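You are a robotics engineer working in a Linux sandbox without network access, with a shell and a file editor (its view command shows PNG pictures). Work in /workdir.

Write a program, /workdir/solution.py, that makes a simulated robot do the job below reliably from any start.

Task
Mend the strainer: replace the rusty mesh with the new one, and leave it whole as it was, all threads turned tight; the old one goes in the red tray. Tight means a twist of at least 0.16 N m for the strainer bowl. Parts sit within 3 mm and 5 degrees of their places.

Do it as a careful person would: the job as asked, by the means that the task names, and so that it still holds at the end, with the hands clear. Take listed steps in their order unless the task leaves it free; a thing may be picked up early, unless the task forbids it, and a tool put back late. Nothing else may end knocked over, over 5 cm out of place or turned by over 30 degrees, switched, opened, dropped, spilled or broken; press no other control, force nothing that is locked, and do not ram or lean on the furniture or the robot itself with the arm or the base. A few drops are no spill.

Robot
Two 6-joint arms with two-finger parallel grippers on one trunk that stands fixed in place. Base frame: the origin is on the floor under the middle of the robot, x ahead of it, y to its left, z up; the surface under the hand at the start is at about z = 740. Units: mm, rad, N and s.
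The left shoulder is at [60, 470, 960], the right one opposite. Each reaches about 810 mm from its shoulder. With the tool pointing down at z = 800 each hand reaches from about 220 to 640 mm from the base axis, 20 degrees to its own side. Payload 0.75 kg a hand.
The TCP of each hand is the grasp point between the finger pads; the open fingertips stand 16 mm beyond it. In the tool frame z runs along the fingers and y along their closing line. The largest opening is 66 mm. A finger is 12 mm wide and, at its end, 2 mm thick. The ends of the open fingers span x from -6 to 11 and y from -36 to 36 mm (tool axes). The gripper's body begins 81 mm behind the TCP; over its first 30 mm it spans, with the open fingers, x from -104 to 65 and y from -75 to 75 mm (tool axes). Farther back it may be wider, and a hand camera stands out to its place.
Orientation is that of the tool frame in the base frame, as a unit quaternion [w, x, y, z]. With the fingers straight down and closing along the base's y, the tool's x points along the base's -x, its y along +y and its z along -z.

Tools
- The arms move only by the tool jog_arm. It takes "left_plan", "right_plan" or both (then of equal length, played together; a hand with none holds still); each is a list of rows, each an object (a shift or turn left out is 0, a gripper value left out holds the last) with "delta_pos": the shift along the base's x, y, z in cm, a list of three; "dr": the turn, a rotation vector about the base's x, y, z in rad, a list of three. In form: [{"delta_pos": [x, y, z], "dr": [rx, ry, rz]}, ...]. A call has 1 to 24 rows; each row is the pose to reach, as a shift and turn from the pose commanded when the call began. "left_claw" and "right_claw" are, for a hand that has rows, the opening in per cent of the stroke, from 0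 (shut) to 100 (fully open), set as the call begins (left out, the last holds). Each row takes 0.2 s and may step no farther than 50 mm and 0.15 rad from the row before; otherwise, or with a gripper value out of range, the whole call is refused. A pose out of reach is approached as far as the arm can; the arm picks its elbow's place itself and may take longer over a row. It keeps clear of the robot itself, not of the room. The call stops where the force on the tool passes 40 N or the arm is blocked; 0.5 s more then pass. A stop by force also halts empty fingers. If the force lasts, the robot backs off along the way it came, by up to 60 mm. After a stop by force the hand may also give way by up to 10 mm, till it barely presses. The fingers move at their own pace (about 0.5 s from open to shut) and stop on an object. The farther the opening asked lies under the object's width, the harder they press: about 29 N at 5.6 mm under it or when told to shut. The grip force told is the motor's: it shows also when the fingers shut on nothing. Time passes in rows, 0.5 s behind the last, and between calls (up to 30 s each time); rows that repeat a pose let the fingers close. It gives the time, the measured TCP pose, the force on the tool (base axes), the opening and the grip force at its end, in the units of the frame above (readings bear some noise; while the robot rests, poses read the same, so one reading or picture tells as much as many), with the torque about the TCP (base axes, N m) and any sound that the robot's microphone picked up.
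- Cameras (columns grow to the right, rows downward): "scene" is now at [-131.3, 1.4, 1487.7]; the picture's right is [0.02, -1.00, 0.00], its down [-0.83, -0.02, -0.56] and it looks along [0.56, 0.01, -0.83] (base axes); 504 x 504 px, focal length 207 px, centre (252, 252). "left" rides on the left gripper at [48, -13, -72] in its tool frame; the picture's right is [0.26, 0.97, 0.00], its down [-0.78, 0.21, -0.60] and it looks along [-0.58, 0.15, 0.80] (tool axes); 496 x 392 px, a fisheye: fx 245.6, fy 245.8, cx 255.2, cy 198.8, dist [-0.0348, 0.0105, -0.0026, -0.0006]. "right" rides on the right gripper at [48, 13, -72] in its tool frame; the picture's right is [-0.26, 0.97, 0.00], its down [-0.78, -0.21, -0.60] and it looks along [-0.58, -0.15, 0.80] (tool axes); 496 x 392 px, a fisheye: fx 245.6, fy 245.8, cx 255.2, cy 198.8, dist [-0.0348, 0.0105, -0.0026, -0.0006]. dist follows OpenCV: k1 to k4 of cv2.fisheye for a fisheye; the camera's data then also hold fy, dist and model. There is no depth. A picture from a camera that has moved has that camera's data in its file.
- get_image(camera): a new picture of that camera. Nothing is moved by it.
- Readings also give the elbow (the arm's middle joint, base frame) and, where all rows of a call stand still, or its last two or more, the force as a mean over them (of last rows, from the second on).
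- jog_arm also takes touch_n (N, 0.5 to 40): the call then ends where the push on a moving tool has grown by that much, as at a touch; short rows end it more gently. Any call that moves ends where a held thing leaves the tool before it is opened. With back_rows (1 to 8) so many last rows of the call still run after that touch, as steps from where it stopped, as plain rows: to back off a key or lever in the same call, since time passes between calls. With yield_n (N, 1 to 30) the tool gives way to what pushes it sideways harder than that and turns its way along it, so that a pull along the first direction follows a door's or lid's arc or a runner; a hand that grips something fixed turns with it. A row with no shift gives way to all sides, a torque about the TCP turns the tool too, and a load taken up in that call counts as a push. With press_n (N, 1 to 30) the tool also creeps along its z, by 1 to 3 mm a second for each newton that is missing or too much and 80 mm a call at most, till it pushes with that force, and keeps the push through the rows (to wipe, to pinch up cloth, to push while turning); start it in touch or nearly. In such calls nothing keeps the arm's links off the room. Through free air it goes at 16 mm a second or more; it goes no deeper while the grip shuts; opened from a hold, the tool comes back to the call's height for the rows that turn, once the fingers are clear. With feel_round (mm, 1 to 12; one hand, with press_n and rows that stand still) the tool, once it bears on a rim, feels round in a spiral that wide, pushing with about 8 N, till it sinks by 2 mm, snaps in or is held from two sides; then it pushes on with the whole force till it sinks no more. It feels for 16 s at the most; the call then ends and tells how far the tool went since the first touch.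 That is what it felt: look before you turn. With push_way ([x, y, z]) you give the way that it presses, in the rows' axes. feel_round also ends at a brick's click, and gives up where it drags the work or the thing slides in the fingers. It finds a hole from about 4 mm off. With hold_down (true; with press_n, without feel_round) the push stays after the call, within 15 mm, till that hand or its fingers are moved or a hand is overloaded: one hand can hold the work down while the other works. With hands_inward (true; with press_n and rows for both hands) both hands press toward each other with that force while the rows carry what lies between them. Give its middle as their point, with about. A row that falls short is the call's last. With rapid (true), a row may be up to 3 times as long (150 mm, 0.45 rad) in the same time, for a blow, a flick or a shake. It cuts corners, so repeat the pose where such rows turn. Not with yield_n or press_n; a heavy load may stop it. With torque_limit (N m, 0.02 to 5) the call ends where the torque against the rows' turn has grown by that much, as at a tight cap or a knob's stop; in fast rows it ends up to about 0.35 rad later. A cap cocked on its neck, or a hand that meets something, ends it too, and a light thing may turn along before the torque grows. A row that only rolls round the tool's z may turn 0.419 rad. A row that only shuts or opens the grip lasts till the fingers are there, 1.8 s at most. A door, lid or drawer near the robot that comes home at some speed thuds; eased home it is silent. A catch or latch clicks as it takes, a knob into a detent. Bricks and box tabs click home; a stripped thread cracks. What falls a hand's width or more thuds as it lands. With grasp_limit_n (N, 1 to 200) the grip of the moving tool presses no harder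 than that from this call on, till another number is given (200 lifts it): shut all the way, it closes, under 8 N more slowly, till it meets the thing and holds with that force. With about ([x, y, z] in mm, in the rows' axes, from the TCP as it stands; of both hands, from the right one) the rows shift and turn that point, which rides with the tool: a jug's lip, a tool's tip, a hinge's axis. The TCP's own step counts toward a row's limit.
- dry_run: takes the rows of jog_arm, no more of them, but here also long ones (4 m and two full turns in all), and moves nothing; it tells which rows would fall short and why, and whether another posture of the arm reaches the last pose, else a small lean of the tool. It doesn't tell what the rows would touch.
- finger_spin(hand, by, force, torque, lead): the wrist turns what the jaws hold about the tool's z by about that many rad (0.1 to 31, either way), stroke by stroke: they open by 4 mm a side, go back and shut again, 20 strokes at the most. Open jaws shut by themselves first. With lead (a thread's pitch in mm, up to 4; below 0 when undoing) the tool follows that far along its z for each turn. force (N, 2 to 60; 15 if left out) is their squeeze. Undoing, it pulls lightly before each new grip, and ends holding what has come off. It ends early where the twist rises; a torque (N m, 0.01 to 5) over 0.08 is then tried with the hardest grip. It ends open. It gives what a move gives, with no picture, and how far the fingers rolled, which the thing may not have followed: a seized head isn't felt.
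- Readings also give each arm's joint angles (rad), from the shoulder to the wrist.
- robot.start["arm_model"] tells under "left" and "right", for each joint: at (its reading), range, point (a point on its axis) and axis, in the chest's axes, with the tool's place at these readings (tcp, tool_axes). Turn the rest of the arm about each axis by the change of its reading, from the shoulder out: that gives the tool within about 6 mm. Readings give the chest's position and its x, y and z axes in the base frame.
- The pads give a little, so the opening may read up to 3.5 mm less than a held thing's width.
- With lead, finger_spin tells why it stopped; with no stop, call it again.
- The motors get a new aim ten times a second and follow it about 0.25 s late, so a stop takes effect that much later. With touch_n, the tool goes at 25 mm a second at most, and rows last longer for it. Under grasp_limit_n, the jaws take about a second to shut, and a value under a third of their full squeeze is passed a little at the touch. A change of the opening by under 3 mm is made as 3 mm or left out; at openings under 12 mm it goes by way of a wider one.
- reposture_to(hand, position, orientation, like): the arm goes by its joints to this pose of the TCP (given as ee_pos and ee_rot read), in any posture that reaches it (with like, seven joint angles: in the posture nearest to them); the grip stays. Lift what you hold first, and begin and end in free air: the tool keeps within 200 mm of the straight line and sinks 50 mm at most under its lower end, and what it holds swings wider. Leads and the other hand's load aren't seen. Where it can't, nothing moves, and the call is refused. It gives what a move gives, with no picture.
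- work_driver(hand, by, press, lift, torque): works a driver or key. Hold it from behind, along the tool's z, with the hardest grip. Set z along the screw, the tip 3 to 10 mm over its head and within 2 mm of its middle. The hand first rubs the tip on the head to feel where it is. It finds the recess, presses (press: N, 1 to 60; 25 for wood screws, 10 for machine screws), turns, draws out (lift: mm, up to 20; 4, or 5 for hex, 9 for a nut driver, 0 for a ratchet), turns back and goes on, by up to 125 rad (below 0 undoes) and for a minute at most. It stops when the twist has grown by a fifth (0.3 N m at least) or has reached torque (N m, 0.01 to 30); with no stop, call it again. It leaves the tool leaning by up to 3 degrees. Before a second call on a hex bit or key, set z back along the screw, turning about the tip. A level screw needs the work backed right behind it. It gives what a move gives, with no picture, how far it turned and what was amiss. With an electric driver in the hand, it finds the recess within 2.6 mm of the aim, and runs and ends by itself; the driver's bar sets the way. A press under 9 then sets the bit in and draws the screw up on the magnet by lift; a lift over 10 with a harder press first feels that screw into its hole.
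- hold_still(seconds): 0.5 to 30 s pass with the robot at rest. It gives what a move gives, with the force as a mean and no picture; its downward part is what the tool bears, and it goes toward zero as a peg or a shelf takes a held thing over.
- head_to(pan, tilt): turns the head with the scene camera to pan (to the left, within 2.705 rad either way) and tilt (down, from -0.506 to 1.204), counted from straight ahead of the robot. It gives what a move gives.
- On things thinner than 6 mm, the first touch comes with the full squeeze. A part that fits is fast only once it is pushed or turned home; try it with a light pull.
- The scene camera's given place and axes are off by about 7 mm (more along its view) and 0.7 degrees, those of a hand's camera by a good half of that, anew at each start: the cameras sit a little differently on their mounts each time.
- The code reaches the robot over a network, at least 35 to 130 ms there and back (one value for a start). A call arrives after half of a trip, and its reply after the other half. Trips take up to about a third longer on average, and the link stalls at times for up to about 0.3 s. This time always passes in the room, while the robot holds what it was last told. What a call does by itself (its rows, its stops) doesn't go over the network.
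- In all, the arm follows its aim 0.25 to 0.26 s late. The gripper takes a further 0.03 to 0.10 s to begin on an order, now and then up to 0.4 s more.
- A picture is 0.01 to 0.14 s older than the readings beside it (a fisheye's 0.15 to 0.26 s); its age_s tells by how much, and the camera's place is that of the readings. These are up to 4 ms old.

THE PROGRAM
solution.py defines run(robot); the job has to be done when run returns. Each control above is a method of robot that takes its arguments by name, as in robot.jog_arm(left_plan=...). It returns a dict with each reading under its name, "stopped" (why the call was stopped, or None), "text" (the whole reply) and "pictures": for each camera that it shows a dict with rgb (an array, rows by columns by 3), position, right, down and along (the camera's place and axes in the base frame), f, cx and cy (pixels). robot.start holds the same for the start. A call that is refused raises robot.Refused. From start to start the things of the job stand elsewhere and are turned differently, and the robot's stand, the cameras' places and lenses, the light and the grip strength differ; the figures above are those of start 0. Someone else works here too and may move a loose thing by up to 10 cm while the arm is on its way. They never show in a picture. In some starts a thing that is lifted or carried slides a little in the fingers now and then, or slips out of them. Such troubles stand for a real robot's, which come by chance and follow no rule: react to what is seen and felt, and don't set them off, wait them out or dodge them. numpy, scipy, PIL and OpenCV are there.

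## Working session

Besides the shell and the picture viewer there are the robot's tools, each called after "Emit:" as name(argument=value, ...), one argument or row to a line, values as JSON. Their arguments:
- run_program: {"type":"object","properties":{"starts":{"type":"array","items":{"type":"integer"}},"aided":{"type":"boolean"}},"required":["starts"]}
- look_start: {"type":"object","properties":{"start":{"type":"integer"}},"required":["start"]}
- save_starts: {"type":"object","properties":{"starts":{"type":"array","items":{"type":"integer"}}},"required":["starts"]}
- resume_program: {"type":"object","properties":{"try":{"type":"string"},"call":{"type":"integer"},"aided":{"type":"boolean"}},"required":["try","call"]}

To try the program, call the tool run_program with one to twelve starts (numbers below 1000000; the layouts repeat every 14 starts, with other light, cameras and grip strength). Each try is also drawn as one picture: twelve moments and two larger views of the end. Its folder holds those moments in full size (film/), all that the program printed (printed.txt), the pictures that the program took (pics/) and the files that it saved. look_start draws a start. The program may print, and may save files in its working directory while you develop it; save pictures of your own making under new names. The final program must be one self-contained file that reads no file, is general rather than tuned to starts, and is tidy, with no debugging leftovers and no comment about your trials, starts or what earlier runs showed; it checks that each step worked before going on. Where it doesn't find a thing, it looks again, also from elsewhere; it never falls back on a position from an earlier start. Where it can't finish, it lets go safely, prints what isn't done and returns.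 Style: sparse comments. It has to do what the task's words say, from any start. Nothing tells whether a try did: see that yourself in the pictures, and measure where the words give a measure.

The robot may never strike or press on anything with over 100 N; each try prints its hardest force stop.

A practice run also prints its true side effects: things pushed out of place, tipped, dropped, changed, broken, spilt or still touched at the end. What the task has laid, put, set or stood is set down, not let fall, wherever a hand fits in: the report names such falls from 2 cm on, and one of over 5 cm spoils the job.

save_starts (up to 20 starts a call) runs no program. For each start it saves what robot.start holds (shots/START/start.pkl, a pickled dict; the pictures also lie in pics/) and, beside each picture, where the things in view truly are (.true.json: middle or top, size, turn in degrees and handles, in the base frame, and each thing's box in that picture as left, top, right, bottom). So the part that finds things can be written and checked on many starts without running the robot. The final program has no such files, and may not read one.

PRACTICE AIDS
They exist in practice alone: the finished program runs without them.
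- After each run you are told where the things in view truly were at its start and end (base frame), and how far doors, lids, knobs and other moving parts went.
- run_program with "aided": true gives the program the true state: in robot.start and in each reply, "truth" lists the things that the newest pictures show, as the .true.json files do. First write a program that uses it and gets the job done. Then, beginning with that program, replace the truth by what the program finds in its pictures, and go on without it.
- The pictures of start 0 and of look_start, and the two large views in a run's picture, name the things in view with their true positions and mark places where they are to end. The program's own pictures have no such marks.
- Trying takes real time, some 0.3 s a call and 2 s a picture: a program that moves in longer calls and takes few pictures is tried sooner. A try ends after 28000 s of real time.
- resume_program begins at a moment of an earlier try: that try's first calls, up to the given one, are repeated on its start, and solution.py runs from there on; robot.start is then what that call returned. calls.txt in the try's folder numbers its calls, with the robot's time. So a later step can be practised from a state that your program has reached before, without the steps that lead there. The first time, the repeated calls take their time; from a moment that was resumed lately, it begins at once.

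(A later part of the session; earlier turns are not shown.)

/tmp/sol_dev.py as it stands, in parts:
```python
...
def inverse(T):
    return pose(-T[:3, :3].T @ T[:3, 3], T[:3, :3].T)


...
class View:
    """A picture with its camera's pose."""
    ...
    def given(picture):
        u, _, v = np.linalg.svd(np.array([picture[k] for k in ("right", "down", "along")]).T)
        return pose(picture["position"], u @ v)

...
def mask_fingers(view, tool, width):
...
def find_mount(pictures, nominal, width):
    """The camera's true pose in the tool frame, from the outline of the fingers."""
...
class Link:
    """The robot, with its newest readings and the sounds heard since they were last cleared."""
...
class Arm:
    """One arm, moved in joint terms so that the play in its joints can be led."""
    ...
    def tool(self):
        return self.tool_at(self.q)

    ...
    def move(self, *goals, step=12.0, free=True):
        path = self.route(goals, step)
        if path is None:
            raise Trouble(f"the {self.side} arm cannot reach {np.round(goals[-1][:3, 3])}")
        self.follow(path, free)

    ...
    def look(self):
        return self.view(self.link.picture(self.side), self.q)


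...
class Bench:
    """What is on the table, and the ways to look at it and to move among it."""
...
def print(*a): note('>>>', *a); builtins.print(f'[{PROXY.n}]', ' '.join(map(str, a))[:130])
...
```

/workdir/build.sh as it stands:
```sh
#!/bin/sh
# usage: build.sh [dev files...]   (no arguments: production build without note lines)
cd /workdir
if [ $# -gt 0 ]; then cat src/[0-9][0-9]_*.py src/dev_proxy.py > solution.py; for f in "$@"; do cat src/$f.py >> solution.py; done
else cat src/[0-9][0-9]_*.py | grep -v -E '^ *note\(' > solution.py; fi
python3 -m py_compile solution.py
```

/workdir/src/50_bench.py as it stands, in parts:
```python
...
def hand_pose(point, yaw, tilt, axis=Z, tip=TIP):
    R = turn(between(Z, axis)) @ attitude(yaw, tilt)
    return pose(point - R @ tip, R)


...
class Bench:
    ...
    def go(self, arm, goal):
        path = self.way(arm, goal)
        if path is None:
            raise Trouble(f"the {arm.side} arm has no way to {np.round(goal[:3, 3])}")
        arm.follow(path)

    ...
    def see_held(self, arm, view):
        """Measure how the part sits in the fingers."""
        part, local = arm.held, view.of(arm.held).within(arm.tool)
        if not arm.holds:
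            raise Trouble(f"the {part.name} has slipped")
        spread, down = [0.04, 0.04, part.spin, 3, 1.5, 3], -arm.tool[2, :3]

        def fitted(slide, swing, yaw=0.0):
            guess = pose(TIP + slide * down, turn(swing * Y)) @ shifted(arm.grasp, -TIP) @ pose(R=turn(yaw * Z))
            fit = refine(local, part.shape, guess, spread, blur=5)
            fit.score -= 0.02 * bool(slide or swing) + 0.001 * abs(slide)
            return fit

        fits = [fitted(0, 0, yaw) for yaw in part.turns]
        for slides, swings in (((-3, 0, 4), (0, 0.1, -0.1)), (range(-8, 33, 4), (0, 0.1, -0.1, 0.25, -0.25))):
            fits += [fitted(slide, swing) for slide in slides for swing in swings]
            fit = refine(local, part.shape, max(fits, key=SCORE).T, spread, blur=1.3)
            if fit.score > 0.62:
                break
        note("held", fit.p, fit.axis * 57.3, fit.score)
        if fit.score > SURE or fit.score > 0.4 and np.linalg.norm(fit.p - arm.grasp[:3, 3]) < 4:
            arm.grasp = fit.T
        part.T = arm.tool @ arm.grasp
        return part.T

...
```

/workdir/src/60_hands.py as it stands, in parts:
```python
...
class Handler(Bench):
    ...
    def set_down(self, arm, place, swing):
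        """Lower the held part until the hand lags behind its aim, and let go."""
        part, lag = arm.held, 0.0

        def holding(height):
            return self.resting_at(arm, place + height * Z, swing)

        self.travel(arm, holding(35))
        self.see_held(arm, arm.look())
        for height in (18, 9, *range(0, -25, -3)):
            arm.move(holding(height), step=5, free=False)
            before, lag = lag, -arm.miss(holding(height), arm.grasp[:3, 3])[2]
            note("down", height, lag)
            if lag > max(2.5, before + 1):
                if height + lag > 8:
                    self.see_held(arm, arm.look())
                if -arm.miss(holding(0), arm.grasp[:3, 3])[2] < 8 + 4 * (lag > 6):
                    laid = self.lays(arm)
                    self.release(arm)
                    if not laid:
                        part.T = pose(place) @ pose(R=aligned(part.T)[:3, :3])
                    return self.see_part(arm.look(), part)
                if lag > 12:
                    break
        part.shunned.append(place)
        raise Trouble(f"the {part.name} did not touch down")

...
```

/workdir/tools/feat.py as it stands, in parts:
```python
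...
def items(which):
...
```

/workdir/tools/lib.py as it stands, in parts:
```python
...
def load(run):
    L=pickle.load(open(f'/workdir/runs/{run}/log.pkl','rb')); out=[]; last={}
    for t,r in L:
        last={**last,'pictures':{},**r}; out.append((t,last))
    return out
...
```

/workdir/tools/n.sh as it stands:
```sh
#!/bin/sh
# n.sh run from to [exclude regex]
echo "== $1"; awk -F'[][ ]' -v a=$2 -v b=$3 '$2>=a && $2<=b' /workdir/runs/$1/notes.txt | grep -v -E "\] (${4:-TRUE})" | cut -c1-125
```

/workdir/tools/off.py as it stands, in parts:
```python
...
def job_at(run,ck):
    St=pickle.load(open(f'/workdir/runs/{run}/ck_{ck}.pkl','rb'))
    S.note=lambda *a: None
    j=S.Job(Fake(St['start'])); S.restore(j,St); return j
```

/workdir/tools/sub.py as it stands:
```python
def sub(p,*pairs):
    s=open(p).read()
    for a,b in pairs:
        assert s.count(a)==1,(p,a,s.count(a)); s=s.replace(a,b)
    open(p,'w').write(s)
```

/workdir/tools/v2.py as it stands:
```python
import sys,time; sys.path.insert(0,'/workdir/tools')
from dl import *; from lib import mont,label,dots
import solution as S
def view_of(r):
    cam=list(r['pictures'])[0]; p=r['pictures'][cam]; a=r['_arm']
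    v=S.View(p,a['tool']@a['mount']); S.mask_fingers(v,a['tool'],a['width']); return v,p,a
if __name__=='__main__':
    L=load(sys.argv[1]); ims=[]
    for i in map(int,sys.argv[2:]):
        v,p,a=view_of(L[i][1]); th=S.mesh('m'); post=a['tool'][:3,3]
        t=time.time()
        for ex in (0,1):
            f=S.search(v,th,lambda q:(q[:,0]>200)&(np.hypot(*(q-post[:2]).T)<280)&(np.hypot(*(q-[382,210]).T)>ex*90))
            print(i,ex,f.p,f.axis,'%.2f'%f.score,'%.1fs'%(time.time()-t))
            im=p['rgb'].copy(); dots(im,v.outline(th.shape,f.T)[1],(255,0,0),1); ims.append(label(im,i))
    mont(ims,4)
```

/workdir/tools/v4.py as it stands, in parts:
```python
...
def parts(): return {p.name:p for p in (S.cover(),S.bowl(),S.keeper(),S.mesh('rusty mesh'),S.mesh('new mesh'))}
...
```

View /tmp/v.png

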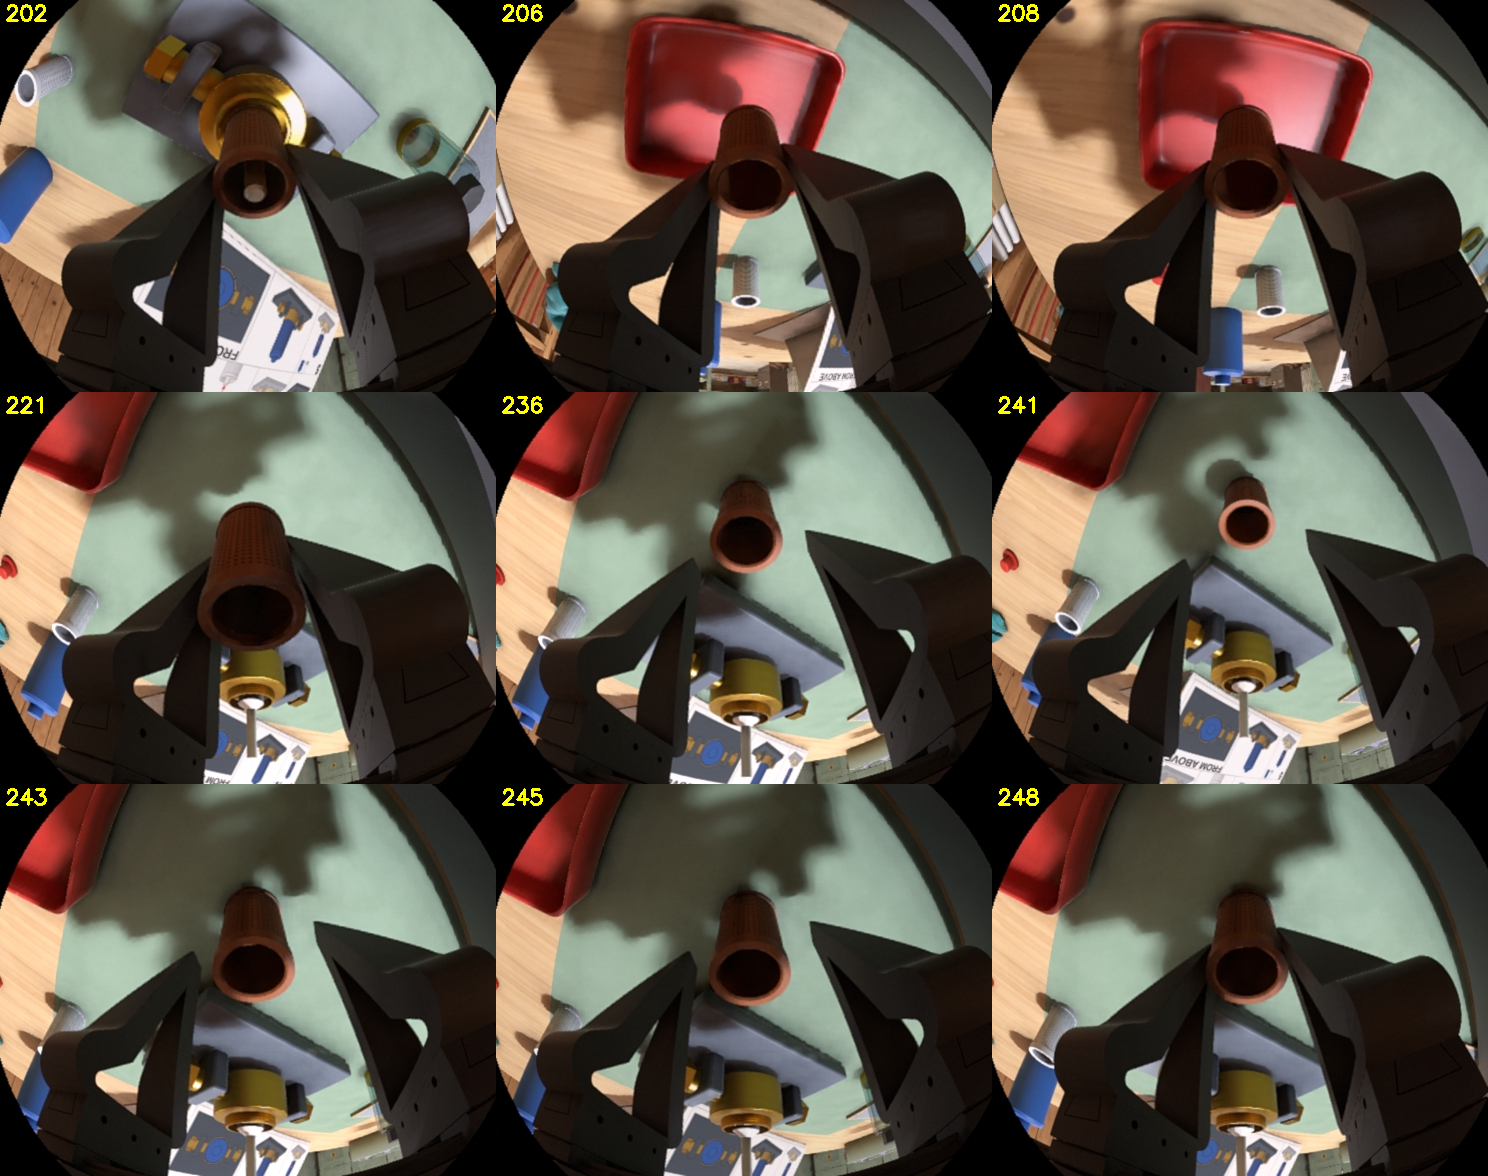

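```bash
cd /workdir && cat > /tmp/d.py <<'EOF'
import glob,collections
c=collections.Counter()
for f in glob.glob('/workdir/runs/04[1-9]*/notes.txt')+glob.glob('/workdir/runs/05*/notes.txt'):
    last=None
    for l in open(f):
        w=l.split()
        if len(w)>3 and w[2]=='down':
            h=float(w[3])
            if h==18 and last is not None: c[last]+=1
            last=h
            if h<=-15: print(f,l.strip())
    if last is not None: c[last]+=1
print(sorted(c.items()))
EOF
python3 /tmp/d.py; cat tools/off.py; cat src/30_shapes.py
```

```text
[(-9.0, 1), (-6.0, 28), (-3.0, 129), (0.0, 60)]
"""offline job from a checkpoint"""
import sys,time,pickle; sys.path.insert(0,'/workdir/tools')
from dl import *
import solution as S
def job_at(run,ck):
    St=pickle.load(open(f'/workdir/runs/{run}/ck_{ck}.pkl','rb'))
    S.note=lambda *a: None
    j=S.Job(Fake(St['start'])); S.restore(j,St); return j


# ---------------------------------------------------------------- the things (mm, from each one's foot)

def rectangle(a, b, z, x=0.0):
    return np.array([[x + a, b, z], [x - a, b, z], [x - a, -b, z], [x + a, -b, z]], float)


def octagon(r, z):
    return np.array([r * heading(k * math.pi / 4) + z * Z for k in range(8)])


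def box(low, high):
    return np.array(low, float), np.array(high, float)


def on_axis(z0, z1):
    return np.outer(np.linspace(z0, z1, 8), Z)


def standing(period=0.0):
    """Poses upright on the table, through one period of the thing's turn."""
    return [pose(TABLE * Z, turn(yaw * Z)) for yaw in np.arange(0, period + 0.01, 0.2)]


def upended(height):
    return [pose((TABLE + height) * Z, turn(math.pi * X))]


def lying(radius, pitch=0.0, period=2 * math.pi):
    """Poses on its side, with the thing's x pointing up."""
    return [pose((TABLE + radius) * Z, turn(yaw * Z) @ turn((pitch - math.pi / 2) * Y))
            for yaw in np.arange(0, period, math.pi / 8)]


class Thing:
    """marks: points that show its tint; rests: the ways in which it can rest on the table."""

    def __init__(self, name, shape, tint, marks, rests, radius, height, turns=(0.0,), spin=1e-3):
        self.name, self.shape, self.tint, self.marks, self.rests = name, shape, tint, marks, rests
        self.radius, self.height, self.turns, self.spin = radius, height, turns, spin
        self.T = None


class Part(Thing):
    """A part of the strainer.

    seat, loose, entry, clear: its foot's height on the head when home, when only set on,
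    where it begins to fit, and when free.
    level: that height now, while it is on the head.
    hold: the height on it that the fingertips reach down to; width: its width there.
    waist: the height and width at which it is taken when it has fallen over.
    """

    def __init__(self, *thing, seat, loose, entry, clear, hold, width, waist, snaps=False, **options):
        super().__init__(*thing, **options)
        self.seat, self.loose, self.entry, self.clear = seat, loose, entry, clear
        self.level, self.hold, self.width, self.waist, self.snaps = seat, hold, width, waist, snaps
        self.lying_pitch = math.acos(self.rests[-1][2, 2])
        self.lost = self.stuck = False
        self.failures, self.shunned = [], []

    def doubt(self):
        """Have the part looked for anew; a place where it twice could not be taken is then passed over."""
        self.lost = True
        self.failures.append(self.middle)

    @property
    def upright(self):
        return self.T[2, 2] > 0.9

    @property
    def span(self):
        return self.width if self.upright else self.waist[1]

    @property
    def middle(self):
        return apply(self.T, self.height / 2 * Z)


PLATE, SEAT = 16.0, 58.0
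BODY = Shape(rims=[(31, SEAT), (31, 24.5)], walls=[(31, 24.5, SEAT)],
             rings=[rectangle(84.6, 59.5, PLATE), rectangle(85, 60, 0),
                    rectangle(6.1, 21, 51, 46.7), rectangle(6.1, 21, 51, -46.7)],
             boxes=[box((-84.6, -59.5, 0), (84.6, 59.5, PLATE)), box((-58, -9, 28), (58, 9, 46)),
                    box((56, -13, 24), (75, 13, 50)), box((-75, -13, 24), (-56, 13, 50)),
                    box((40.6, -21, 0), (52.8, 21, 51)), box((-52.8, -21, 0), (-40.6, 21, 51))])
BARE = BODY.carrying(Shape(rims=[(20.8, SEAT), (20.1, 67), (11, 68.3), (3.96, 119)],
                           walls=[(11, SEAT, 68.3), (3.96, 68.3, 119)], glass=[(20.1, SEAT, 67)]))
TUBE = Shape(rims=[(15, 52.3), (11.55, 52.3), (15, 0)], walls=[(14.4, 0, 52.3)])
HAT = Shape(rims=[(15.05, 4.2), (15.05, 0), (4.2, 0), (8.7, 4.2), (8.3, 17)],
            walls=[(15.05, 0, 4.2), (8.7, 4.2, 16)])
JAR = Shape(rims=[(25, 74.3), (25, 12), (25, 0)], walls=[(15, 79.4, 93), (22.5, 0.5, 73)], glass=[(25, 0, 74.3)],
            rings=[octagon(16.3, 93), octagon(16.3, 79.4)])
SLEEVE = Shape(rims=[(29, 0), (29, 97.5), (27, 101), (10.4, 101), (10.3, 116)],
               walls=[(29, 0, 97.5), (10.4, 101, 115)], boxes=[box((-19, -19, 90), (19, 19, 101))])
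DISH = Shape(rings=[rectangle(65, 55, 30), rectangle(61, 51, 30)])


def mesh(name):
    return Part(name, TUBE, anything, on_axis(10, 52), standing() + lying(15, period=math.pi), 15, 52.3,
                seat=SEAT, loose=SEAT, entry=68.3, clear=119, hold=32.6, width=28.8, waist=(38, 28.8))


def keeper():
    return Part("keeper", HAT, red_speck, on_axis(3, 14), standing() + upended(17) + lying(13.5, -0.47), 15, 17,
                seat=110.3, loose=111.3, entry=119, clear=119, hold=7.3, width=16.8, waist=(2, 29), snaps=True)


def bowl():
    return Part("bowl", JAR, anything, on_axis(10, 90), standing(0.7) + lying(25), 25, 93, turns=(-0.26, 0, 0.26),
                spin=0.15, seat=SEAT, loose=64.5, entry=67, clear=128, hold=48.6, width=48.8, waist=(54, 48.8))


def cover():
    return Part("cover", SLEEVE, blue, np.r_[on_axis(20, 95), octagon(18, 101)], standing() + lying(29), 29, 116,
                seat=SEAT, loose=59, entry=132.3, clear=151, hold=104.6, width=20.4, waist=(111, 20.4), snaps=True)


def tray():
    return Thing("tray", DISH, red, np.r_[rectangle(45, 35, 18), rectangle(25, 20, 18)], standing(math.pi),
                 85, 30, spin=0.15)


def head(stack):
    """The head as it looks with these parts on it."""
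    shape, top, tint, marks = BARE, 119, anything, on_axis(30, 90)
    for part in stack:
        top = max(top, part.level + part.height)
        if part.shape is SLEEVE:
            shape, tint, marks = BODY.carrying(SLEEVE, part.level), blue, part.marks + SEAT * Z
        elif part.shape is JAR:
            shape = BODY.carrying(Shape(JAR.rims[:1], JAR.walls, JAR.glass), part.level)
        else:
            shape = shape.carrying(part.shape, part.level)
    return Thing("head", shape, tint, marks, standing(math.pi), 104, top, spin=0.1)
```

```bash
cd /workdir && sed -n 1,399p src/20_vision.py
```

```text
# ---------------------------------------------------------------- shapes and edge fitting

class Shape:
    """Edges and solids of a thing about its z axis.

    rims: (r, z); walls: (r, z0, z1), opaque drums; glass: clear drums;
    rings: closed polygons; boxes: (low corner, high corner), which only hide edges.
    """

    def __init__(self, rims=(), walls=(), glass=(), rings=(), boxes=()):
        self.rims, self.walls, self.glass = list(rims), list(walls), list(glass)
        self.rings, self.boxes = list(rings), list(boxes)
        self.fixed = [self.circle(r, z) for r, z in self.rims]
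        self.fixed += [self.line(a, b) for ring in self.rings for a, b in zip(ring, np.roll(ring, 1, axis=0))]

    @staticmethod
    def circle(r, z):
        n = max(12, int(math.pi * r))
        a = np.arange(n) * 2 * math.pi / n
        return (np.c_[r * np.cos(a), r * np.sin(a), np.full(n, z)],
                np.c_[-np.sin(a), np.cos(a), np.zeros(n)] * 2 * math.pi * r / n)

    @staticmethod
    def line(a, b):
        a, b = np.array(a, float), np.array(b, float)
        n = max(2, int(np.linalg.norm(b - a) / 3))
        return a + np.outer((np.arange(n) + 0.5) / n, b - a), np.tile((b - a) / n, (n, 1))

    def carrying(self, other, height=0.0):
        up = height * Z
        return Shape(self.rims + [(r, z + height) for r, z in other.rims],
                     self.walls + [(r, a + height, b + height) for r, a, b in other.walls],
                     self.glass + [(r, a + height, b + height) for r, a, b in other.glass],
                     self.rings + [ring + up for ring in other.rings],
                     self.boxes + [(lo + up, hi + up) for lo, hi in other.boxes])

    def edges(self, eye):
        """Edge points that show from eye, and the step along the edge at each."""
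        lines = list(self.fixed)
        for r, z0, z1 in self.walls + self.glass:
            if flat(eye) > r * 1.05:
                for side in (-1, 1):
                    foot = r * heading(bearing(eye) + side * math.acos(r / flat(eye)))
                    lines.append(self.line(foot + z0 * Z, foot + z1 * Z))
        points, steps = (np.concatenate(part) for part in zip(*lines))
        seen = ~self.hides(eye, points, -0.3)
        return points[seen], steps[seen]

    def hides(self, eye, points, margin):
        d = points - eye
        d = np.where(np.abs(d) < 1e-9, 1e-9, d)
        hidden = np.zeros(len(points), bool)
        a, b = (d[:, :2] ** 2).sum(1), d[:, :2] @ eye[:2]
        for r, z0, z1 in self.walls:
            disc = b * b - a * (eye[:2] @ eye[:2] - (r + margin) ** 2)
            root = np.sqrt(np.maximum(disc, 0))
            u, v = (z0 - margin - eye[2]) / d[:, 2], (z1 + margin - eye[2]) / d[:, 2]
            enter = np.maximum(np.maximum((-b - root) / a, np.minimum(u, v)), 0)
            leave = np.minimum(np.minimum((-b + root) / a, np.maximum(u, v)), 1)
            hidden |= (disc > 0) & (leave > enter)
        for lo, hi in self.boxes:
            u, v = (lo - margin - eye) / d, (hi + margin - eye) / d
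            enter = np.maximum(np.minimum(u, v).max(1), 0)
            hidden |= np.minimum(np.maximum(u, v).min(1), 1) > enter
        return hidden


class View:
    """A picture with its camera's pose."""

    BINS = 12

    def __init__(self, picture, T=None):
        self.lens = picture
        self.rgb = cv2.GaussianBlur(np.asarray(picture["rgb"], np.float32), (0, 0), 0.7)
        self.size = np.array(self.rgb.shape[1::-1])
        self.T = self.given(picture) if T is None else T
        self.open = np.ones(self.rgb.shape[:2], np.uint8)
        if "dist" in picture:
            v, u = np.indices(self.open.shape)
            self.open[np.hypot(u - picture["cx"], v - picture["cy"]) > 1.02 * picture["f"]] = 0
        self.open[:3] = self.open[-3:] = self.open[:, :3] = self.open[:, -3:] = 0
        self._response, self._tints = None, {}

    @staticmethod
    def given(picture):
        u, _, v = np.linalg.svd(np.array([picture[k] for k in ("right", "down", "along")]).T)
        return pose(picture["position"], u @ v)

    def within(self, frame):
        view = copy.copy(self)
        view.T = inverse(frame) @ self.T
        return view

    def of(self, thing):
        """The view in which to look for a thing: for a mesh, with its holes filled in."""
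        if thing.shape is not TUBE:
            return self
        view = copy.copy(self)
        view.rgb, view._response = cv2.morphologyEx(self.rgb, cv2.MORPH_CLOSE, np.ones((5, 5))), None
        return view

    @property
    def eye(self):
        return self.T[:3, 3]

    def stretch(self, angle):
        k, a2 = self.lens["dist"], angle * angle
        return 1 + a2 * (k[0] + a2 * (k[1] + a2 * (k[2] + a2 * k[3])))

    def project(self, points):
        q = (points - self.eye) @ self.T[:3, :3]
        if "dist" in self.lens:
            r = np.hypot(q[..., 0], q[..., 1]) + 1e-9
            angle = np.minimum(np.arctan2(r, q[..., 2]), 1.6)
            scale = angle * self.stretch(angle) / r
        else:
            scale = 1 / np.maximum(q[..., 2], 1e-3)
        lens = self.lens
        return (q[..., :2] * scale[..., None] * [lens["f"], lens.get("fy", lens["f"])]
                + [lens["cx"], lens["cy"]])

    def ray(self, uv):
        lens = self.lens
        xy = (np.asarray(uv, float) - [lens["cx"], lens["cy"]]) / [lens["f"], lens.get("fy", lens["f"])]
        r = np.linalg.norm(xy, axis=-1, keepdims=True) + 1e-9
        angle = np.arctan(r)
        if "dist" in lens:
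            for _ in range(8):
                angle = r / self.stretch(angle)
        return np.concatenate([np.sin(angle) * xy / r, np.cos(angle)], -1) @ self.T[:3, :3].T

    def on_level(self, uv, z):
        d = self.ray(uv)
        return self.eye + d * (z - self.eye[2]) / np.minimum(d[..., 2:], -1e-3)

    def pixel(self, uv):
        q = np.clip(np.rint(uv), 0, self.size - 1).astype(int)
        return q[..., 1], q[..., 0]

    def shows(self, uv):
        return self.open[self.pixel(uv)] > 0

    def colour(self, uv):
        uv = np.asarray(uv, np.float32)
        return cv2.remap(self.rgb, uv[..., 0], uv[..., 1], cv2.INTER_LINEAR,
                         borderMode=cv2.BORDER_REPLICATE)

    def unblocked(self, points, blockers, margin):
        """Whether the lines of sight to points pass the blockers, given as (shape, pose)."""
        seen = np.ones(len(points), bool)
        for shape, T in blockers:
            back = inverse(T)
            seen &= ~shape.hides(apply(back, self.eye), apply(back, points), margin)
        return seen

    def outline(self, shape, T, blockers=()):
        """Model points of the visible edges, their pixels, normals and weights."""
        points, steps = shape.edges(apply(inverse(T), self.eye))
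        world = apply(T, points)
        uv = self.project(world)
        along = (self.project(apply(T, points + 0.05 * steps)) - uv) / 0.05
        seen = self.shows(uv) & self.unblocked(world, blockers, 1.0)
        weight = np.minimum(np.linalg.norm(along, axis=1) / 4, 1.5)
        return points[seen], uv[seen], (unit(along)[:, ::-1] * [-1, 1])[seen], weight[seen]

    def crossings(self, uv, normal, span, keep=4):
        """The clearest edges across each normal: their offsets and strengths (0 to 1)."""
        s = np.arange(-span - 1.5, span + 1.6, 0.5)
        across = uv[:, None] + s[None, :, None] * normal[:, None]
        tangent = (normal[:, ::-1] * [-1, 1])[:, None]
        profile = sum(self.colour(across + k * tangent) for k in (-1.5, 0, 1.5)) / 3
        slope = np.linalg.norm(profile[:, 2:] - profile[:, :-2], axis=2)
        a, b, c = slope[:, :-2], slope[:, 1:-1], slope[:, 2:]
        floor = 2.5 + 0.03 * profile[:, 2:-2].mean(2)
        strength = np.where((b > a) & (b >= c), b ** 3 / (b ** 3 + floor ** 3), 0)
        offset = s[2:-2] + np.clip(0.25 * (a - c) / np.minimum(a - 2 * b + c, -1e-6), -0.5, 0.5)
        best = np.argsort(-strength, axis=1)[:, :keep]
        return np.take_along_axis(offset, best, 1), np.take_along_axis(strength, best, 1)

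    def response(self):
        """For each edge direction, a smooth map of how well the picture shows such an edge."""
        if self._response is None:
            gx, gy = (cv2.Sobel(self.rgb, cv2.CV_32F, dx, 1 - dx) / 8 for dx in (1, 0))
            xx, xy, yy = (cv2.GaussianBlur((a * b).sum(2), (0, 0), 0.8)
                          for a, b in ((gx, gx), (gx, gy), (gy, gy)))
            energy = xx + yy
            norm = energy + 0.5 * cv2.GaussianBlur(energy, (0, 0), 3) + (2.5 + 0.03 * self.rgb.mean(2)) ** 2
            maps = []
            for k in range(self.BINS):
                c, s = math.cos(k * 2 * math.pi / self.BINS), math.sin(k * 2 * math.pi / self.BINS)
                match = np.maximum(((xx - yy) * c + 2 * xy * s) / (energy + 1e-6), 0)
                maps.append(cv2.GaussianBlur(match ** 2 * energy / norm * self.open, (0, 0), 1.0))
            self._response = np.array(maps)
        return self._response

    def slide(self, uv, normal, weight, shifts):
        """Edge support for an outline at each of several pixel shifts."""
        bins = np.rint(np.arctan2(normal[:, 1], normal[:, 0]) * self.BINS / math.pi).astype(int)
        rows, cols = self.pixel(uv[None] + shifts[:, None])
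        return self.response()[bins % self.BINS, rows, cols] @ weight / (weight.sum() + 5)

    def tint(self, thing):
        if thing.tint not in self._tints:
            mask = (thing.tint(self.rgb) * self.open).astype(np.float32)
            self._tints[thing.tint] = cv2.GaussianBlur(mask, (0, 0), 0.6)
        return self._tints[thing.tint]

    def tinted(self, tint, marks, shifts):
        """How well the better half of the marks fall on the tint, at each pixel shift."""
        values = tint[self.pixel(self.project(marks)[None] + shifts[:, None])]
        return np.sort(values, 1)[:, len(marks) // 2:].mean(1)


class Fit:
    """score: the share of the outline that lies on edges; weakest: that share in the worst direction."""

    def __init__(self, T=np.eye(4), score=0.0, weakest=0.0):
        self.T, self.score, self.weakest = T, score, weakest

    @property
    def p(self):
        return self.T[:3, 3]


SCORE = operator.attrgetter("score")


def refine(view, shape, T, spread, prior=None, blockers=(), blur=3.0):
    """Draw a shape's pose onto the picture's edges.

    spread: how far the pose may stray from the prior, as three turns about the
    shape's own axes and three shifts along the world's.
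    """
    prior = T if prior is None else prior
    stiff = 1 / np.asarray(spread, float) ** 2
    for sigma in [s for s in (5.0, 3.0, 2.0, 1.3, 0.9, 0.7) if s <= blur]:
        points, uv, normal, weight = view.outline(shape, T, blockers)
        if len(points) < 8:
            return Fit(T)
        offset, strength = view.crossings(uv, normal, math.ceil(3 * sigma))
        world = apply(T, points)
        moves = [np.cross(T[:3, k], world - T[:3, 3]) for k in range(3)] + list(np.eye(3))
        J = np.stack([((view.project(world + 1e-3 * m) - uv) * normal).sum(1) / 1e-3 for m in moves], 1)
        strayed = np.r_[turn_of(prior[:3, :3].T @ T[:3, :3]), T[:3, 3] - prior[:3, 3]]
        step = np.zeros(6)
        for _ in range(4):
            like = strength * np.exp(-0.5 * ((offset - (J @ step)[:, None]) / sigma) ** 2)
            share = like / (like.sum(1, keepdims=True) + 0.25) * weight[:, None] / (1 + sigma) ** 2
            step = np.linalg.solve(J.T @ (J * share.sum(1)[:, None]) + np.diag(stiff),
                                   J.T @ (share * offset).sum(1) - stiff * strayed)
        T = pose(T[:3, 3] + step[3:], T[:3, :3] @ turn(step[:3]))
    support = weight * (strength * np.exp(-0.5 * (offset - (J @ step)[:, None]) ** 2)).max(1)
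    shares = np.linalg.solve((normal.T * weight) @ normal + 2.5 * np.eye(2), (normal.T * support) @ normal)
    return Fit(T, support.sum() / (weight.sum() + 5), np.linalg.eigvals(shares).real.min())


def pixel_grid(radius, step):
    a = np.arange(-(radius // step), radius // step + 1) * step
    grid = np.stack(np.meshgrid(a, a), -1).reshape(-1, 2)
    return grid[np.hypot(*grid.T) <= radius]


def sweep(view, thing, guesses, radius, blockers=(), tint=None, keep=4):
    """The likeliest poses within radius (mm, level) of the guesses, by sliding their outlines."""
    found = []
    for T in guesses:
        _, uv, normal, weight = view.outline(thing.shape, T, blockers)
        if len(uv) < 8:
            continue
        marks = apply(T, thing.marks)
        anchor = marks.mean(0)
        scale = view.lens["f"] / np.linalg.norm(anchor - view.eye)
        shifts = pixel_grid(radius * scale + 2, 2 if radius * scale > 12 else 1)
        thin = slice(None, None, 1 + len(uv) // 160)
        support = view.slide(uv[thin], normal[thin], weight[thin], shifts)
        if tint is not None:
            support = support * view.tinted(tint, marks, shifts)
        for _ in range(3 if len(guesses) < 20 else 1):
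            k = support.argmax()
            moved = view.on_level(view.project(anchor) + shifts[k], anchor[2]) - anchor
            found.append((support[k], shifted(T, moved)))
            support = np.where(np.hypot(*(shifts - shifts[k]).T) < 5, -1, support)
    found.sort(key=lambda f: -f[0])
    best = []
    for _, T in found:
        if len(best) < keep and all(np.linalg.norm(T[:3, 3] - B[:3, 3]) > 3
                                    or np.abs(T[:3, :3] - B[:3, :3]).max() > 0.12 for B in best):
            best.append(T)
    return best


def polish(view, thing, guesses, spread, blockers=()):
    fits = [refine(view, thing.shape, T, spread, blockers=blockers, blur=5) for T in guesses]
    if not fits:
        return Fit()
    best = max(fits, key=SCORE)
    return refine(view, thing.shape, best.T, spread, blockers=blockers, blur=2)


def track(view, thing, T, radius=8.0, blockers=(), lean=0.05):
    """A thing's pose, where it is known to within about radius."""
    guesses = [shifted(T @ pose(R=turn(yaw * Z)), dz * Z)
               for yaw in thing.turns for dz in ((-10, 0, 10) if radius > 25 else (0,))]
    guesses = sweep(view, thing, guesses, radius, blockers, keep=3 + len(thing.turns))
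    return polish(view, thing, guesses, [lean, lean, thing.spin, 10, 10, 8], blockers)


def revisit(view, thing, T, radii, blockers=(), lean=0.02):
    """The pose of a thing last seen at T; it counts as moved only where the picture shows that clearly."""
    spread = [lean, lean, min(thing.spin, 0.05), 2, 2, 2.5]
    fit = max((refine(view, thing.shape, T, spread, blockers=blockers, blur=blur) for blur in (2, 5)),
              key=SCORE)
    for radius in radii:
        moved = track(view, thing, T, radius, blockers, lean)
        if moved.weakest > fit.weakest + 0.06 and moved.score > fit.score:
            fit = moved
        if fit.score > 0.6:
            break
    return fit


def search(view, thing, allowed, blockers=()):
    """A thing's pose at any allowed place on the table, in any way that it can rest."""
    tint = view.tint(thing)
    pixels = np.argwhere(tint > 0.5)[:, ::-1]
    guesses = []
    for rest in thing.rests:
        anchor = apply(rest, thing.marks.mean(0))
        cells = np.unique(np.rint(view.on_level(pixels, anchor[2])[:, :2] / 40), axis=0) * 40
        cells = cells[np.any([allowed(cells + corner[:2]) for corner in rectangle(12, 12, 0)], 0)]
        guesses += [shifted(rest, np.r_[cell - anchor[:2], 0]) for cell in cells]

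    def judged(fit, trust=1.0):
        middle = apply(fit.T, [thing.height / 2 * Z])
        possible = allowed(middle[:, :2]) & view.unblocked(middle, blockers, 3.0)
        return Fit(fit.T, trust * fit.weakest * likeness(view, thing, fit.T) * possible[0])

    fits = [judged(polish(view, thing, [T], [0.04, 0.04, thing.spin, 10, 10, 6] if abs(T[2, 2]) > 0.9 else
                          [0.2, 0.02, thing.spin, 10, 10, 6], blockers))
            for T in sweep(view, thing, guesses, 30, blockers, tint, keep=10 + len(guesses) // 22)]
    fallen = max((fit for fit in fits if abs(fit.T[2, 2]) < 0.2), key=SCORE, default=Fit())
    if thing.height > 60 and 0.35 < fallen.score < 0.7:
        fits += [judged(track(view, thing, T, 8, blockers, lean=0.15), 0.95) for T in propped(thing, fallen.T)]
    return max(fits, key=SCORE, default=Fit())


def propped(thing, T):
    """Poses like the lying pose T, either way round and with either end raised, as on the edge of a board."""
    middle = pose(thing.height / 2 * Z)
    return [shifted(T @ middle @ pose(R=turn(flip * X) @ turn(pitch * Y)) @ inverse(middle), 5 * Z)
            for flip in (0, math.pi) for pitch in (-0.2, 0.2)]


def contrast(view, hull):
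    """The step in colour across the faintest stretch of a closed outline."""
    loop = np.r_[hull, hull[:1]]
    along = np.r_[0, np.cumsum(np.linalg.norm(np.diff(loop, axis=0), axis=1))]
    border = np.stack([np.interp(np.arange(40) * along[-1] / 40, along, side) for side in loop.T], 1)
    pairs = border + np.multiply.outer([-3.5, 3.5], unit(border - border.mean(0)))
    inner, outer = np.log(view.colour(pairs) + 15)
    step = np.where(view.shows(pairs).all(0), np.minimum(np.abs(outer - inner).max(1), 0.3), 0.2)
    return np.mean([np.roll(step, k) for k in range(6)], 0).min()


def likeness(view, thing, T):
    """From 0 to 1: the thing is well in view at T, has its tint, and stands out from what is round it."""
    uv = view.project(apply(T, thing.shape.edges(apply(inverse(T), view.eye))[0]))
    hull = cv2.convexHull(uv.astype(np.float32))[:, 0]
    around = hull + 5 * unit(hull - hull.mean(0))
    inside = view.tinted(view.tint(thing), apply(T, thing.marks), np.zeros((1, 2)))[0]
    if thing.tint is not anything:
        distinct = 1.15 - view.tint(thing)[view.pixel(around)].mean()
    else:
        distinct = (0.85 if T[2, 2] > 0.9 else 0.55) + 2.7 * contrast(view, hull)
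    return min(1, 0.3 + inside) * min(1, distinct) * min(1, 0.25 + view.shows(uv).mean())


def blue(rgb):
    r, g, b = cv2.split(rgb)
    return (b > 1.7 * r + 5) & (b > 1.2 * g)


def red(rgb):
    r, g, b = cv2.split(rgb)
    return (r > 1.55 * g + 8) & (g < 1.3 * b + 8)


def red_speck(rgb):
    _, labels, stats, _ = cv2.connectedComponentsWithStats(red(rgb).astype(np.uint8))
    return stats[labels, cv2.CC_STAT_AREA] < 1800


def anything(rgb):
    return np.ones(rgb.shape[:2], bool)
```

```bash
cd /workdir && export OMP_NUM_THREADS=1 && cat > /tmp/e.py <<'EOF'
import sys; sys.path.insert(0,'/workdir/tools')
from sub import sub
sub('/workdir/src/60_hands.py',
('''        """Lower the held part until the hand lags behind its aim, and let go."""''',
'''        """Lower the held part until it lags behind its aim, with the hand or by sliding up in it, and let go."""'''),
('''            arm.move(holding(height), step=5, free=False)
            before''','''            arm.move(holding(height), step=5, free=False)
            if height < -6:
                self.see_held(arm, arm.look())
            before'''))
sub('/workdir/src/50_bench.py',
('''(((-3, 0, 4), (0, 0.1, -0.1)), (range(-8, 33, 4), (0, 0.1, -0.1, 0.25, -0.25))):''',
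'''(((-7, -3, 0, 4), (0, 0.1, -0.1)), (range(-24, 33, 4), (0, 0.1, -0.1, 0.25, -0.25))):'''))
EOF
python3 /tmp/e.py && ./build.sh none && cat runs/059_start382/pics/022_right.json | head -c 700; cat > /tmp/t7.py <<'EOF'
import sys; sys.path.insert(0,'/workdir/tools')
from off import *
import json,glob,cv2
run='059_start382'
calls=[l.split() for l in open(f'/workdir/runs/{run}/calls.txt')]
gets=[int(c[0]) for c in calls if c[3]=='get_image']
files=dict(zip(gets,sorted(p for p in glob.glob(f'/workdir/runs/{run}/pics/*.png') if '/000_' not in p)))
def pic(f):
    d=json.load(open(f[:-4]+'.json')); d['rgb']=cv2.imread(f)[...,::-1].copy(); return d
cks=sorted(int(f.split('_')[-1][:-4]) for f in glob.glob('/workdir/runs/055_start366/ck_*'))
j=job_at('055_start366',cks[0]); arm=j.right; nominal=S.Arm(S.Link(j.link.robot),'right').mount
S.note=lambda *a: print(*[np.round(x,2) if isinstance(x,(float,np.ndarray)) else x for x in a])
mount=S.find_mount([pic(f) for f in files.values() if 'right' in f][:4],nominal,66)
class A: pass
a=A(); a.held=j.old; a.holds=True
G=S.hand_pose(34*S.Z,0,.28); a.grasp=S.inverse(G)
for k in (199,202,206,208,221,221):
    p=pic(files[k]); a.tool=S.View.given(p)@S.inverse(nominal); v=S.View(p,a.tool@mount); S.mask_fingers(v,a.tool,28.8)
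    t=time.time(); print(k,end=' '); j.see_held(a,v); print('   ',round(time.time()-t,2))
EOF
python3 /tmp/t7.py
```

```text
{"position": [257.2, -224.8, 1020.4], "right": [-0.5744, 0.8182, 0.0233], "down": [0.6157, 0.4132, 0.6708], "along": [0.5393, 0.3997, -0.7412], "f": 245.6, "cx": 255.2, "cy": 198.8, "fy": 245.8, "dist": [-0.0348, 0.0105, -0.0026, -0.0006], "model": "fisheye", "age_s": 0.213}199 held [ 7.   0.1 47.1] [ -4.3  -0.2 -57.1] 0.66
    0.09
202 held [ 5.2  0.2 47.6] [ -2.1  -0.3 -57.3] 0.69
    0.08
206 held [ 5.1 -0.3 47.6] [ -2.2   0.2 -57.3] 0.71
    0.08
208 held [ 5.2 -0.2 47.5] [ -2.2   0.1 -57.3] 0.74
    0.08
221 held [ 9.1  0.1 23.7] [ -2.5   0.1 -57.2] 0.64
    0.58
221 held [ 9.1  0.1 23.7] [ -2.4   0.1 -57.2] 0.64
    0.08
```

```bash
cd /workdir && cat src/dev_proxy.py tools/dl.py tools/v4.py
```

```text
# ======== dev only ========
import pickle, time, traceback
np.set_printoptions(precision=1, suppress=True, linewidth=200)
RESUME = None
Fit.axis = property(lambda s: s.T[:3, 2])
class Proxy:
    def __init__(s, robot):
        s._r = robot; s.start = robot.start; s.Refused = robot.Refused; s.truth = {}; s.base = 0; s.clock = 0
        s.log = [('start', s.pack(s.start))]; s._note(s.start)
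    def pack(s, r):
        r = dict(r); r['pictures'] = {k: {**p, 'rgb': cv2.imencode('.png', np.asarray(p['rgb']))[1]} for k, p in (r.get('pictures') or {}).items()}
        return r
    def _note(s, r):
        for t in r.get('truth') or []: s.truth[t['name']] = t
        s.clock = r.get('clock', s.clock)
    def __getattr__(s, name):
        f = getattr(s._r, name)
        def g(**kw):
            snap = JOB and copy.deepcopy(snapshot(JOB, True))
            r = f(**kw); s._note(r); p = s.pack(r); p['_snap'] = snap; p['_call'] = (name, kw); s.log.append((name, p))
            if name == 'get_image' and JOB and kw['camera'] != 'scene':
                a = getattr(JOB, kw['camera'])
                p['_arm'] = dict(tool=a.tool, mount=a.mount, width=a.width, grasp=a.grasp, held=a.held and a.held.name, H=JOB.H, stack=[x.name for x in JOB.stack], parts={x.name: x.T for x in JOB.parts}, side=kw['camera'])
            extra = {k: v for k, v in r.items() if v and k != 'pictures' and any(w in k for w in ('sound', 'stopped', 'heard'))} if name != 'get_image' else {}
            if extra: note('!!', {k: v for k, v in extra.items() if k in ('stopped', 'heard')})
            return r
        return g
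    @property
    def n(s): return s.base + len(s.log) - 1
    def save(s): pickle.dump(s.log, open('log.pkl', 'wb'))
def fmt(x):
    if isinstance(x, (float, np.floating)): return '%.3g' % x if abs(x) < 100 else '%.1f' % x
    if isinstance(x, (tuple, list)): return '(' + ' '.join(map(fmt, x)) + ')'
    return str(x)
JOB = PROXY = None
import builtins
def note(*a):
    with open('notes.txt', 'a') as f: builtins.print(f'[{PROXY.n} {PROXY.clock:.0f}s]', *map(fmt, a), file=f)
def print(*a): note('>>>', *a); builtins.print(f'[{PROXY.n}]', ' '.join(map(str, a))[:130])
def tr(*names): note('TRUE', *[(n, t['centre'], t['yaw'], t['tilt']) for n, t in PROXY.truth.items() if any(k in n for k in names) and 'centre' in t])
def snapshot(job, light=False):
    nm = lambda v: ('@', v.name) if isinstance(v, Thing) else [nm(x) for x in v] if isinstance(v, list) else v
    things = {t.name: {k: getattr(t, k) for k in ('T', 'lost', 'level', 'stuck', 'failures') if hasattr(t, k)} for t in job.parts + [job.tray]}
    arms = {a.side: {k: nm(v) for k, v in vars(a).items() if k != 'link'} for a in (job.left, job.right)}
    own = {k: nm(v) for k, v in vars(job).items() if not isinstance(v, (Thing, Arm, Link, Ground)) and k not in ('parts', 'arms')}
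    if light: return dict(things=things, arms=arms, own=own)
    return dict(things=things, arms=arms, own=own, ground=job.ground and vars(job.ground), readings={k: v for k, v in job.link.readings.items() if k not in ('pictures', 'truth')}, start=FIRST)
def restore(job, S):
    by = {t.name: t for t in job.parts + [job.tray]}
    un = lambda v: by[v[1]] if isinstance(v, tuple) and len(v) == 2 and isinstance(v[0], str) and v[0] == '@' else [un(x) for x in v] if isinstance(v, list) else v
    for n, d in S['things'].items(): vars(by[n]).update(d)
    for n, d in S['arms'].items(): vars(getattr(job, n)).update({k: un(v) for k, v in d.items()})
    vars(job).update({k: un(v) for k, v in S['own'].items()}); job.link.readings.update(S['readings'])
    if S['ground']: job.ground = Ground.__new__(Ground); vars(job.ground).update(S['ground'])
def mark(tag):
    pickle.dump(snapshot(JOB), open(f'ck_{PROXY.n}.pkl', 'wb')); note('=====', tag)
def run(robot):
    global JOB, PROXY, FIRST
    PROXY = Proxy(robot); S = None
    FIRST = {**robot.start, 'pictures': {k: {**p, 'rgb': None} for k, p in robot.start.get('pictures', {}).items()}}
    if RESUME:
        import glob
        d = f'/workdir/runs/{RESUME[0]}'; cks = sorted(int(f.split('_')[-1][:-4]) for f in glob.glob(d + '/ck_*.pkl')); ck = max(c for c in cks if c <= RESUME[1])
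        S = pickle.load(open(f'{d}/ck_{ck}.pkl', 'rb')); PROXY.start = FIRST = S['start']; PROXY.base = RESUME[1]
        if ck != RESUME[1]:
            L = pickle.load(open(d + '/log.pkl', 'rb')); k = RESUME[1] - cks[0]
            for n, r in L[1:k + 1]: S['readings'].update({a: b for a, b in r.items() if a not in ('pictures', 'truth') and a[0] != '_'})
            S.update(L[k + 1][1].get('_snap') or {}); del L
    JOB = Job(PROXY)
    if S: restore(JOB, S)
    try: body(JOB)
    finally: PROXY.save()
def body(job):
    steps = job.steps()
    for k in range(getattr(job, 'done', 0), len(steps)):
        job.done = k; mark(steps[k][0])
        if not job.attempt(*steps[k]): job.give_up(); print('NOT DONE', steps[k][0]); return
        tr('head')
    job.done = len(steps); mark('end')
import pickle, sys, cv2, numpy as np
sys.path.insert(0,'/workdir'); 
np.set_printoptions(precision=2, suppress=True, linewidth=200)
def load(run):
    L=pickle.load(open(f'/workdir/runs/{run}/log.pkl','rb'))
    for n,r in L:
        for k,p in (r.get('pictures') or {}).items():
            if p['rgb'].ndim<3: p['rgb']=cv2.imdecode(p['rgb'],cv2.IMREAD_COLOR)
    return L
class Fake:
    def __init__(s,start): s.start=start
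"""pictures with the program's beliefs drawn: head (green), held (red). usage: v4.py run zoom idx..."""
import sys,time; sys.path.insert(0,'/workdir/tools')
from dl import *; from lib import mont,label,dots
from v2 import view_of
import solution as S
def parts(): return {p.name:p for p in (S.cover(),S.bowl(),S.keeper(),S.mesh('rusty mesh'),S.mesh('new mesh'))}
def after(L,i):
    for n,r in L[i+1:]:
        if '_arm' in r: return r['_arm']
if __name__=='__main__':
    L=load(sys.argv[1]); z=float(sys.argv[2]); ims=[]; P=parts()
    for i in map(int,sys.argv[3:]):
        v,p,a=view_of(L[i][1]); b=after(L,i) or a
        im=cv2.resize(p['rgb'],None,fx=z,fy=z,interpolation=cv2.INTER_CUBIC)
        if not __import__('os').environ.get('RAW'):
            dots(im,v.outline(S.head([P[n] for n in a['stack']]).shape,b['H'])[1],(0,255,0),z,.6)
            if a['held'] and b['grasp'] is not None: dots(im,v.outline(P[a['held']].shape,a['tool']@b['grasp'])[1],(255,0,0),z,.6)
        c=v.project(S.apply(a['tool'],[3,0,30]))*z; x=int(np.clip(c[0]-248,0,im.shape[1]-496)); y=int(np.clip(c[1]-260,0,im.shape[0]-392))
        ims.append(label(im[y:y+392,x:x+496].copy(),i))
    mont(ims,3 if len(ims) in (3,5,6,9) else min(4,len(ims)))
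```

```bash
cd /workdir && export OMP_NUM_THREADS=1 && cat > tools/reheld.py <<'EOF'
"""regression: see_held of the current build against what the logged run found"""
import sys; sys.path.insert(0,'/workdir/tools')
from off import *
from v2 import view_of
from v4 import parts
import glob,re
P=parts(); n=bad=0
class A: holds=True
for d in sorted(glob.glob('/workdir/runs/'+sys.argv[1]+'*')):
    run=d.split('/')[-1]; L=load(run); S.note=lambda *a: None
    held=sorted({int(l[1:].split()[0]) for l in open(d+'/notes.txt') if '] held ' in l})
    for i in held:
        if '_arm' not in L[i][1] or not L[i][1]['_arm']['held']: continue
        v,p,s=view_of(L[i][1]); a=A(); a.held=P[s['held']]; a.tool=s['tool']; a.grasp=s['grasp']
        S.Bench.see_held(None,a,v); old=L[i+1][1]['_snap']['arms'][s['side']]['grasp']; n+=1
        e=np.linalg.norm((a.grasp-old)[:3,3])
        if e>.7: bad+=1; print(run,i,s['held'],s['grasp'][:3,3],old[:3,3],a.grasp[:3,3],flush=True)
print(bad,n)
EOF
python3 tools/reheld.py 055_
```

```text
055_start373 137 bowl [14.5 -1.  63.9] [15.5  0.  62.7] [10.8 -0.5 64.8]
1 464
```

```bash
cd /workdir && tools/n.sh 055_start373 122 150
```

```text
== 055_start373
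[124 223s] head [439.5 -39.2 740.2] [-0.5  0.4 57.3] 0.714 0.678
[124 223s] align [  2.2   0.8 -13. ] 0.684
[126 225s] head [439.6 -38.9 739.9] [-0.6  0.3 57.3] 0.717 0.677
[126 225s] align [ 0.2  0.3 -5. ] 0.0946
[128 228s] head [437.8 -39.4 740.8] [-0.2  0.2 57.3] 0.637 0.602
[128 228s] align [-2.7 -2.6 -3. ] 0.452
[130 230s] head [437.6 -39.7 741.3] [-0.2  0.2 57.3] 0.631 0.598
[130 230s] align [-0.4  0.4  4.4] 0.386
[132 231s] head [437.8 -40.  741. ] [-0.2  0.3 57.3] 0.621 0.585
[132 231s] align [0.7 0.2 2. ] 0.131
[134 232s] head [438.  -39.7 740.3] [ 0.1  0.2 57.3] 0.635 0.602
[134 232s] align [1.2 0.4 0.5] 0.184
[136 235s] gripped 48.4
[137 235s] held [10.8 -0.5 64.8] [-13.3  -0.1 -55.7] 0.569
[137 235s] held [15.5  0.  62.7] [-15.8  -0.  -55.1] 0.628
[137 235s] head [437.6 -39.6 740.1] [ 0.2  0.1 57.3] 0.648 0.599
[137 235s] rel bowl [-0.9  1.  65.6]
[138 238s] pull 8 4.99
[139 239s] pull 12 9.59
[140 239s] held [15.4 -0.  62.7] [-15.6   0.  -55.1] 0.629
[140 239s] head [437.2 -40.  741.1] [ 0.1  0.3 57.3] 0.675 0.626
[140 239s] rel bowl [-2.2  1.6 74.2]
[141 243s] lifted 3.53
[141 243s] park [ 370. -220.  740.] 0 0.75 False
[143 249s] held [15.2 -0.3 62.7] [-15.5   0.3 -55.2] 0.62
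[144 251s] down 18 0.435
[145 253s] down 9 0.311
[146 254s] down 0 4.34
[150 259s] bowl [ 370.  -219.   743.5] [ 0.9  0.1 57.3] 0.769 0.728
[150 259s] ===== taking off the keeper
[150 259s] grip keeper 1 0.28 0
```

```bash
cd /workdir && cat > /tmp/d.py <<'EOF'
import glob,collections,re,numpy as np
loose={'new':58,'keeper':111.3,'bowl':64.5,'cover':59}
c=collections.defaultdict(list)
for f in glob.glob('/workdir/runs/04[4-9]*/notes.txt')+glob.glob('/workdir/runs/05*/notes.txt'):
    w=None
    for l in open(f):
        t=l.replace('[',' ').replace(']',' ').split()
        if len(t)<4: continue
        if t[2]=='work': w=(int(t[0]),float(t[3]),float(t[5]))
        if t[2]=='rel' and w and int(t[0])==w[0]+1 and t[3] in loose:
            if w[2]<=max(w[1]+3,loose[t[3]]+4.5): c[t[3],round(w[1])].append(float(t[-1])-max(w[1],loose[t[3]]))
            w=None
for k,v in sorted(c.items()): print(k,len(v),np.round(np.percentile(v,[0,50,90,100]),1))
EOF
python3 /tmp/d.py
```

```text
('bowl', 62) 28 [-1.7  0.4  1.3  1.8]
('cover', 56) 28 [-2.3  1.4  2.2  2.3]
('cover', 117) 28 [-3.8  1.1  2.2  2.9]
('cover', 126) 28 [-2.7  0.5  2.2  3.8]
('keeper', 108) 26 [0.  1.  2.1 3.1]
('keeper', 113) 26 [-0.5  0.5  2.1  2.9]
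('new', 55) 25 [-2.7  1.1  2.1  2.5]
('new', 62) 25 [-2.4  1.3  3.   3.8]
```

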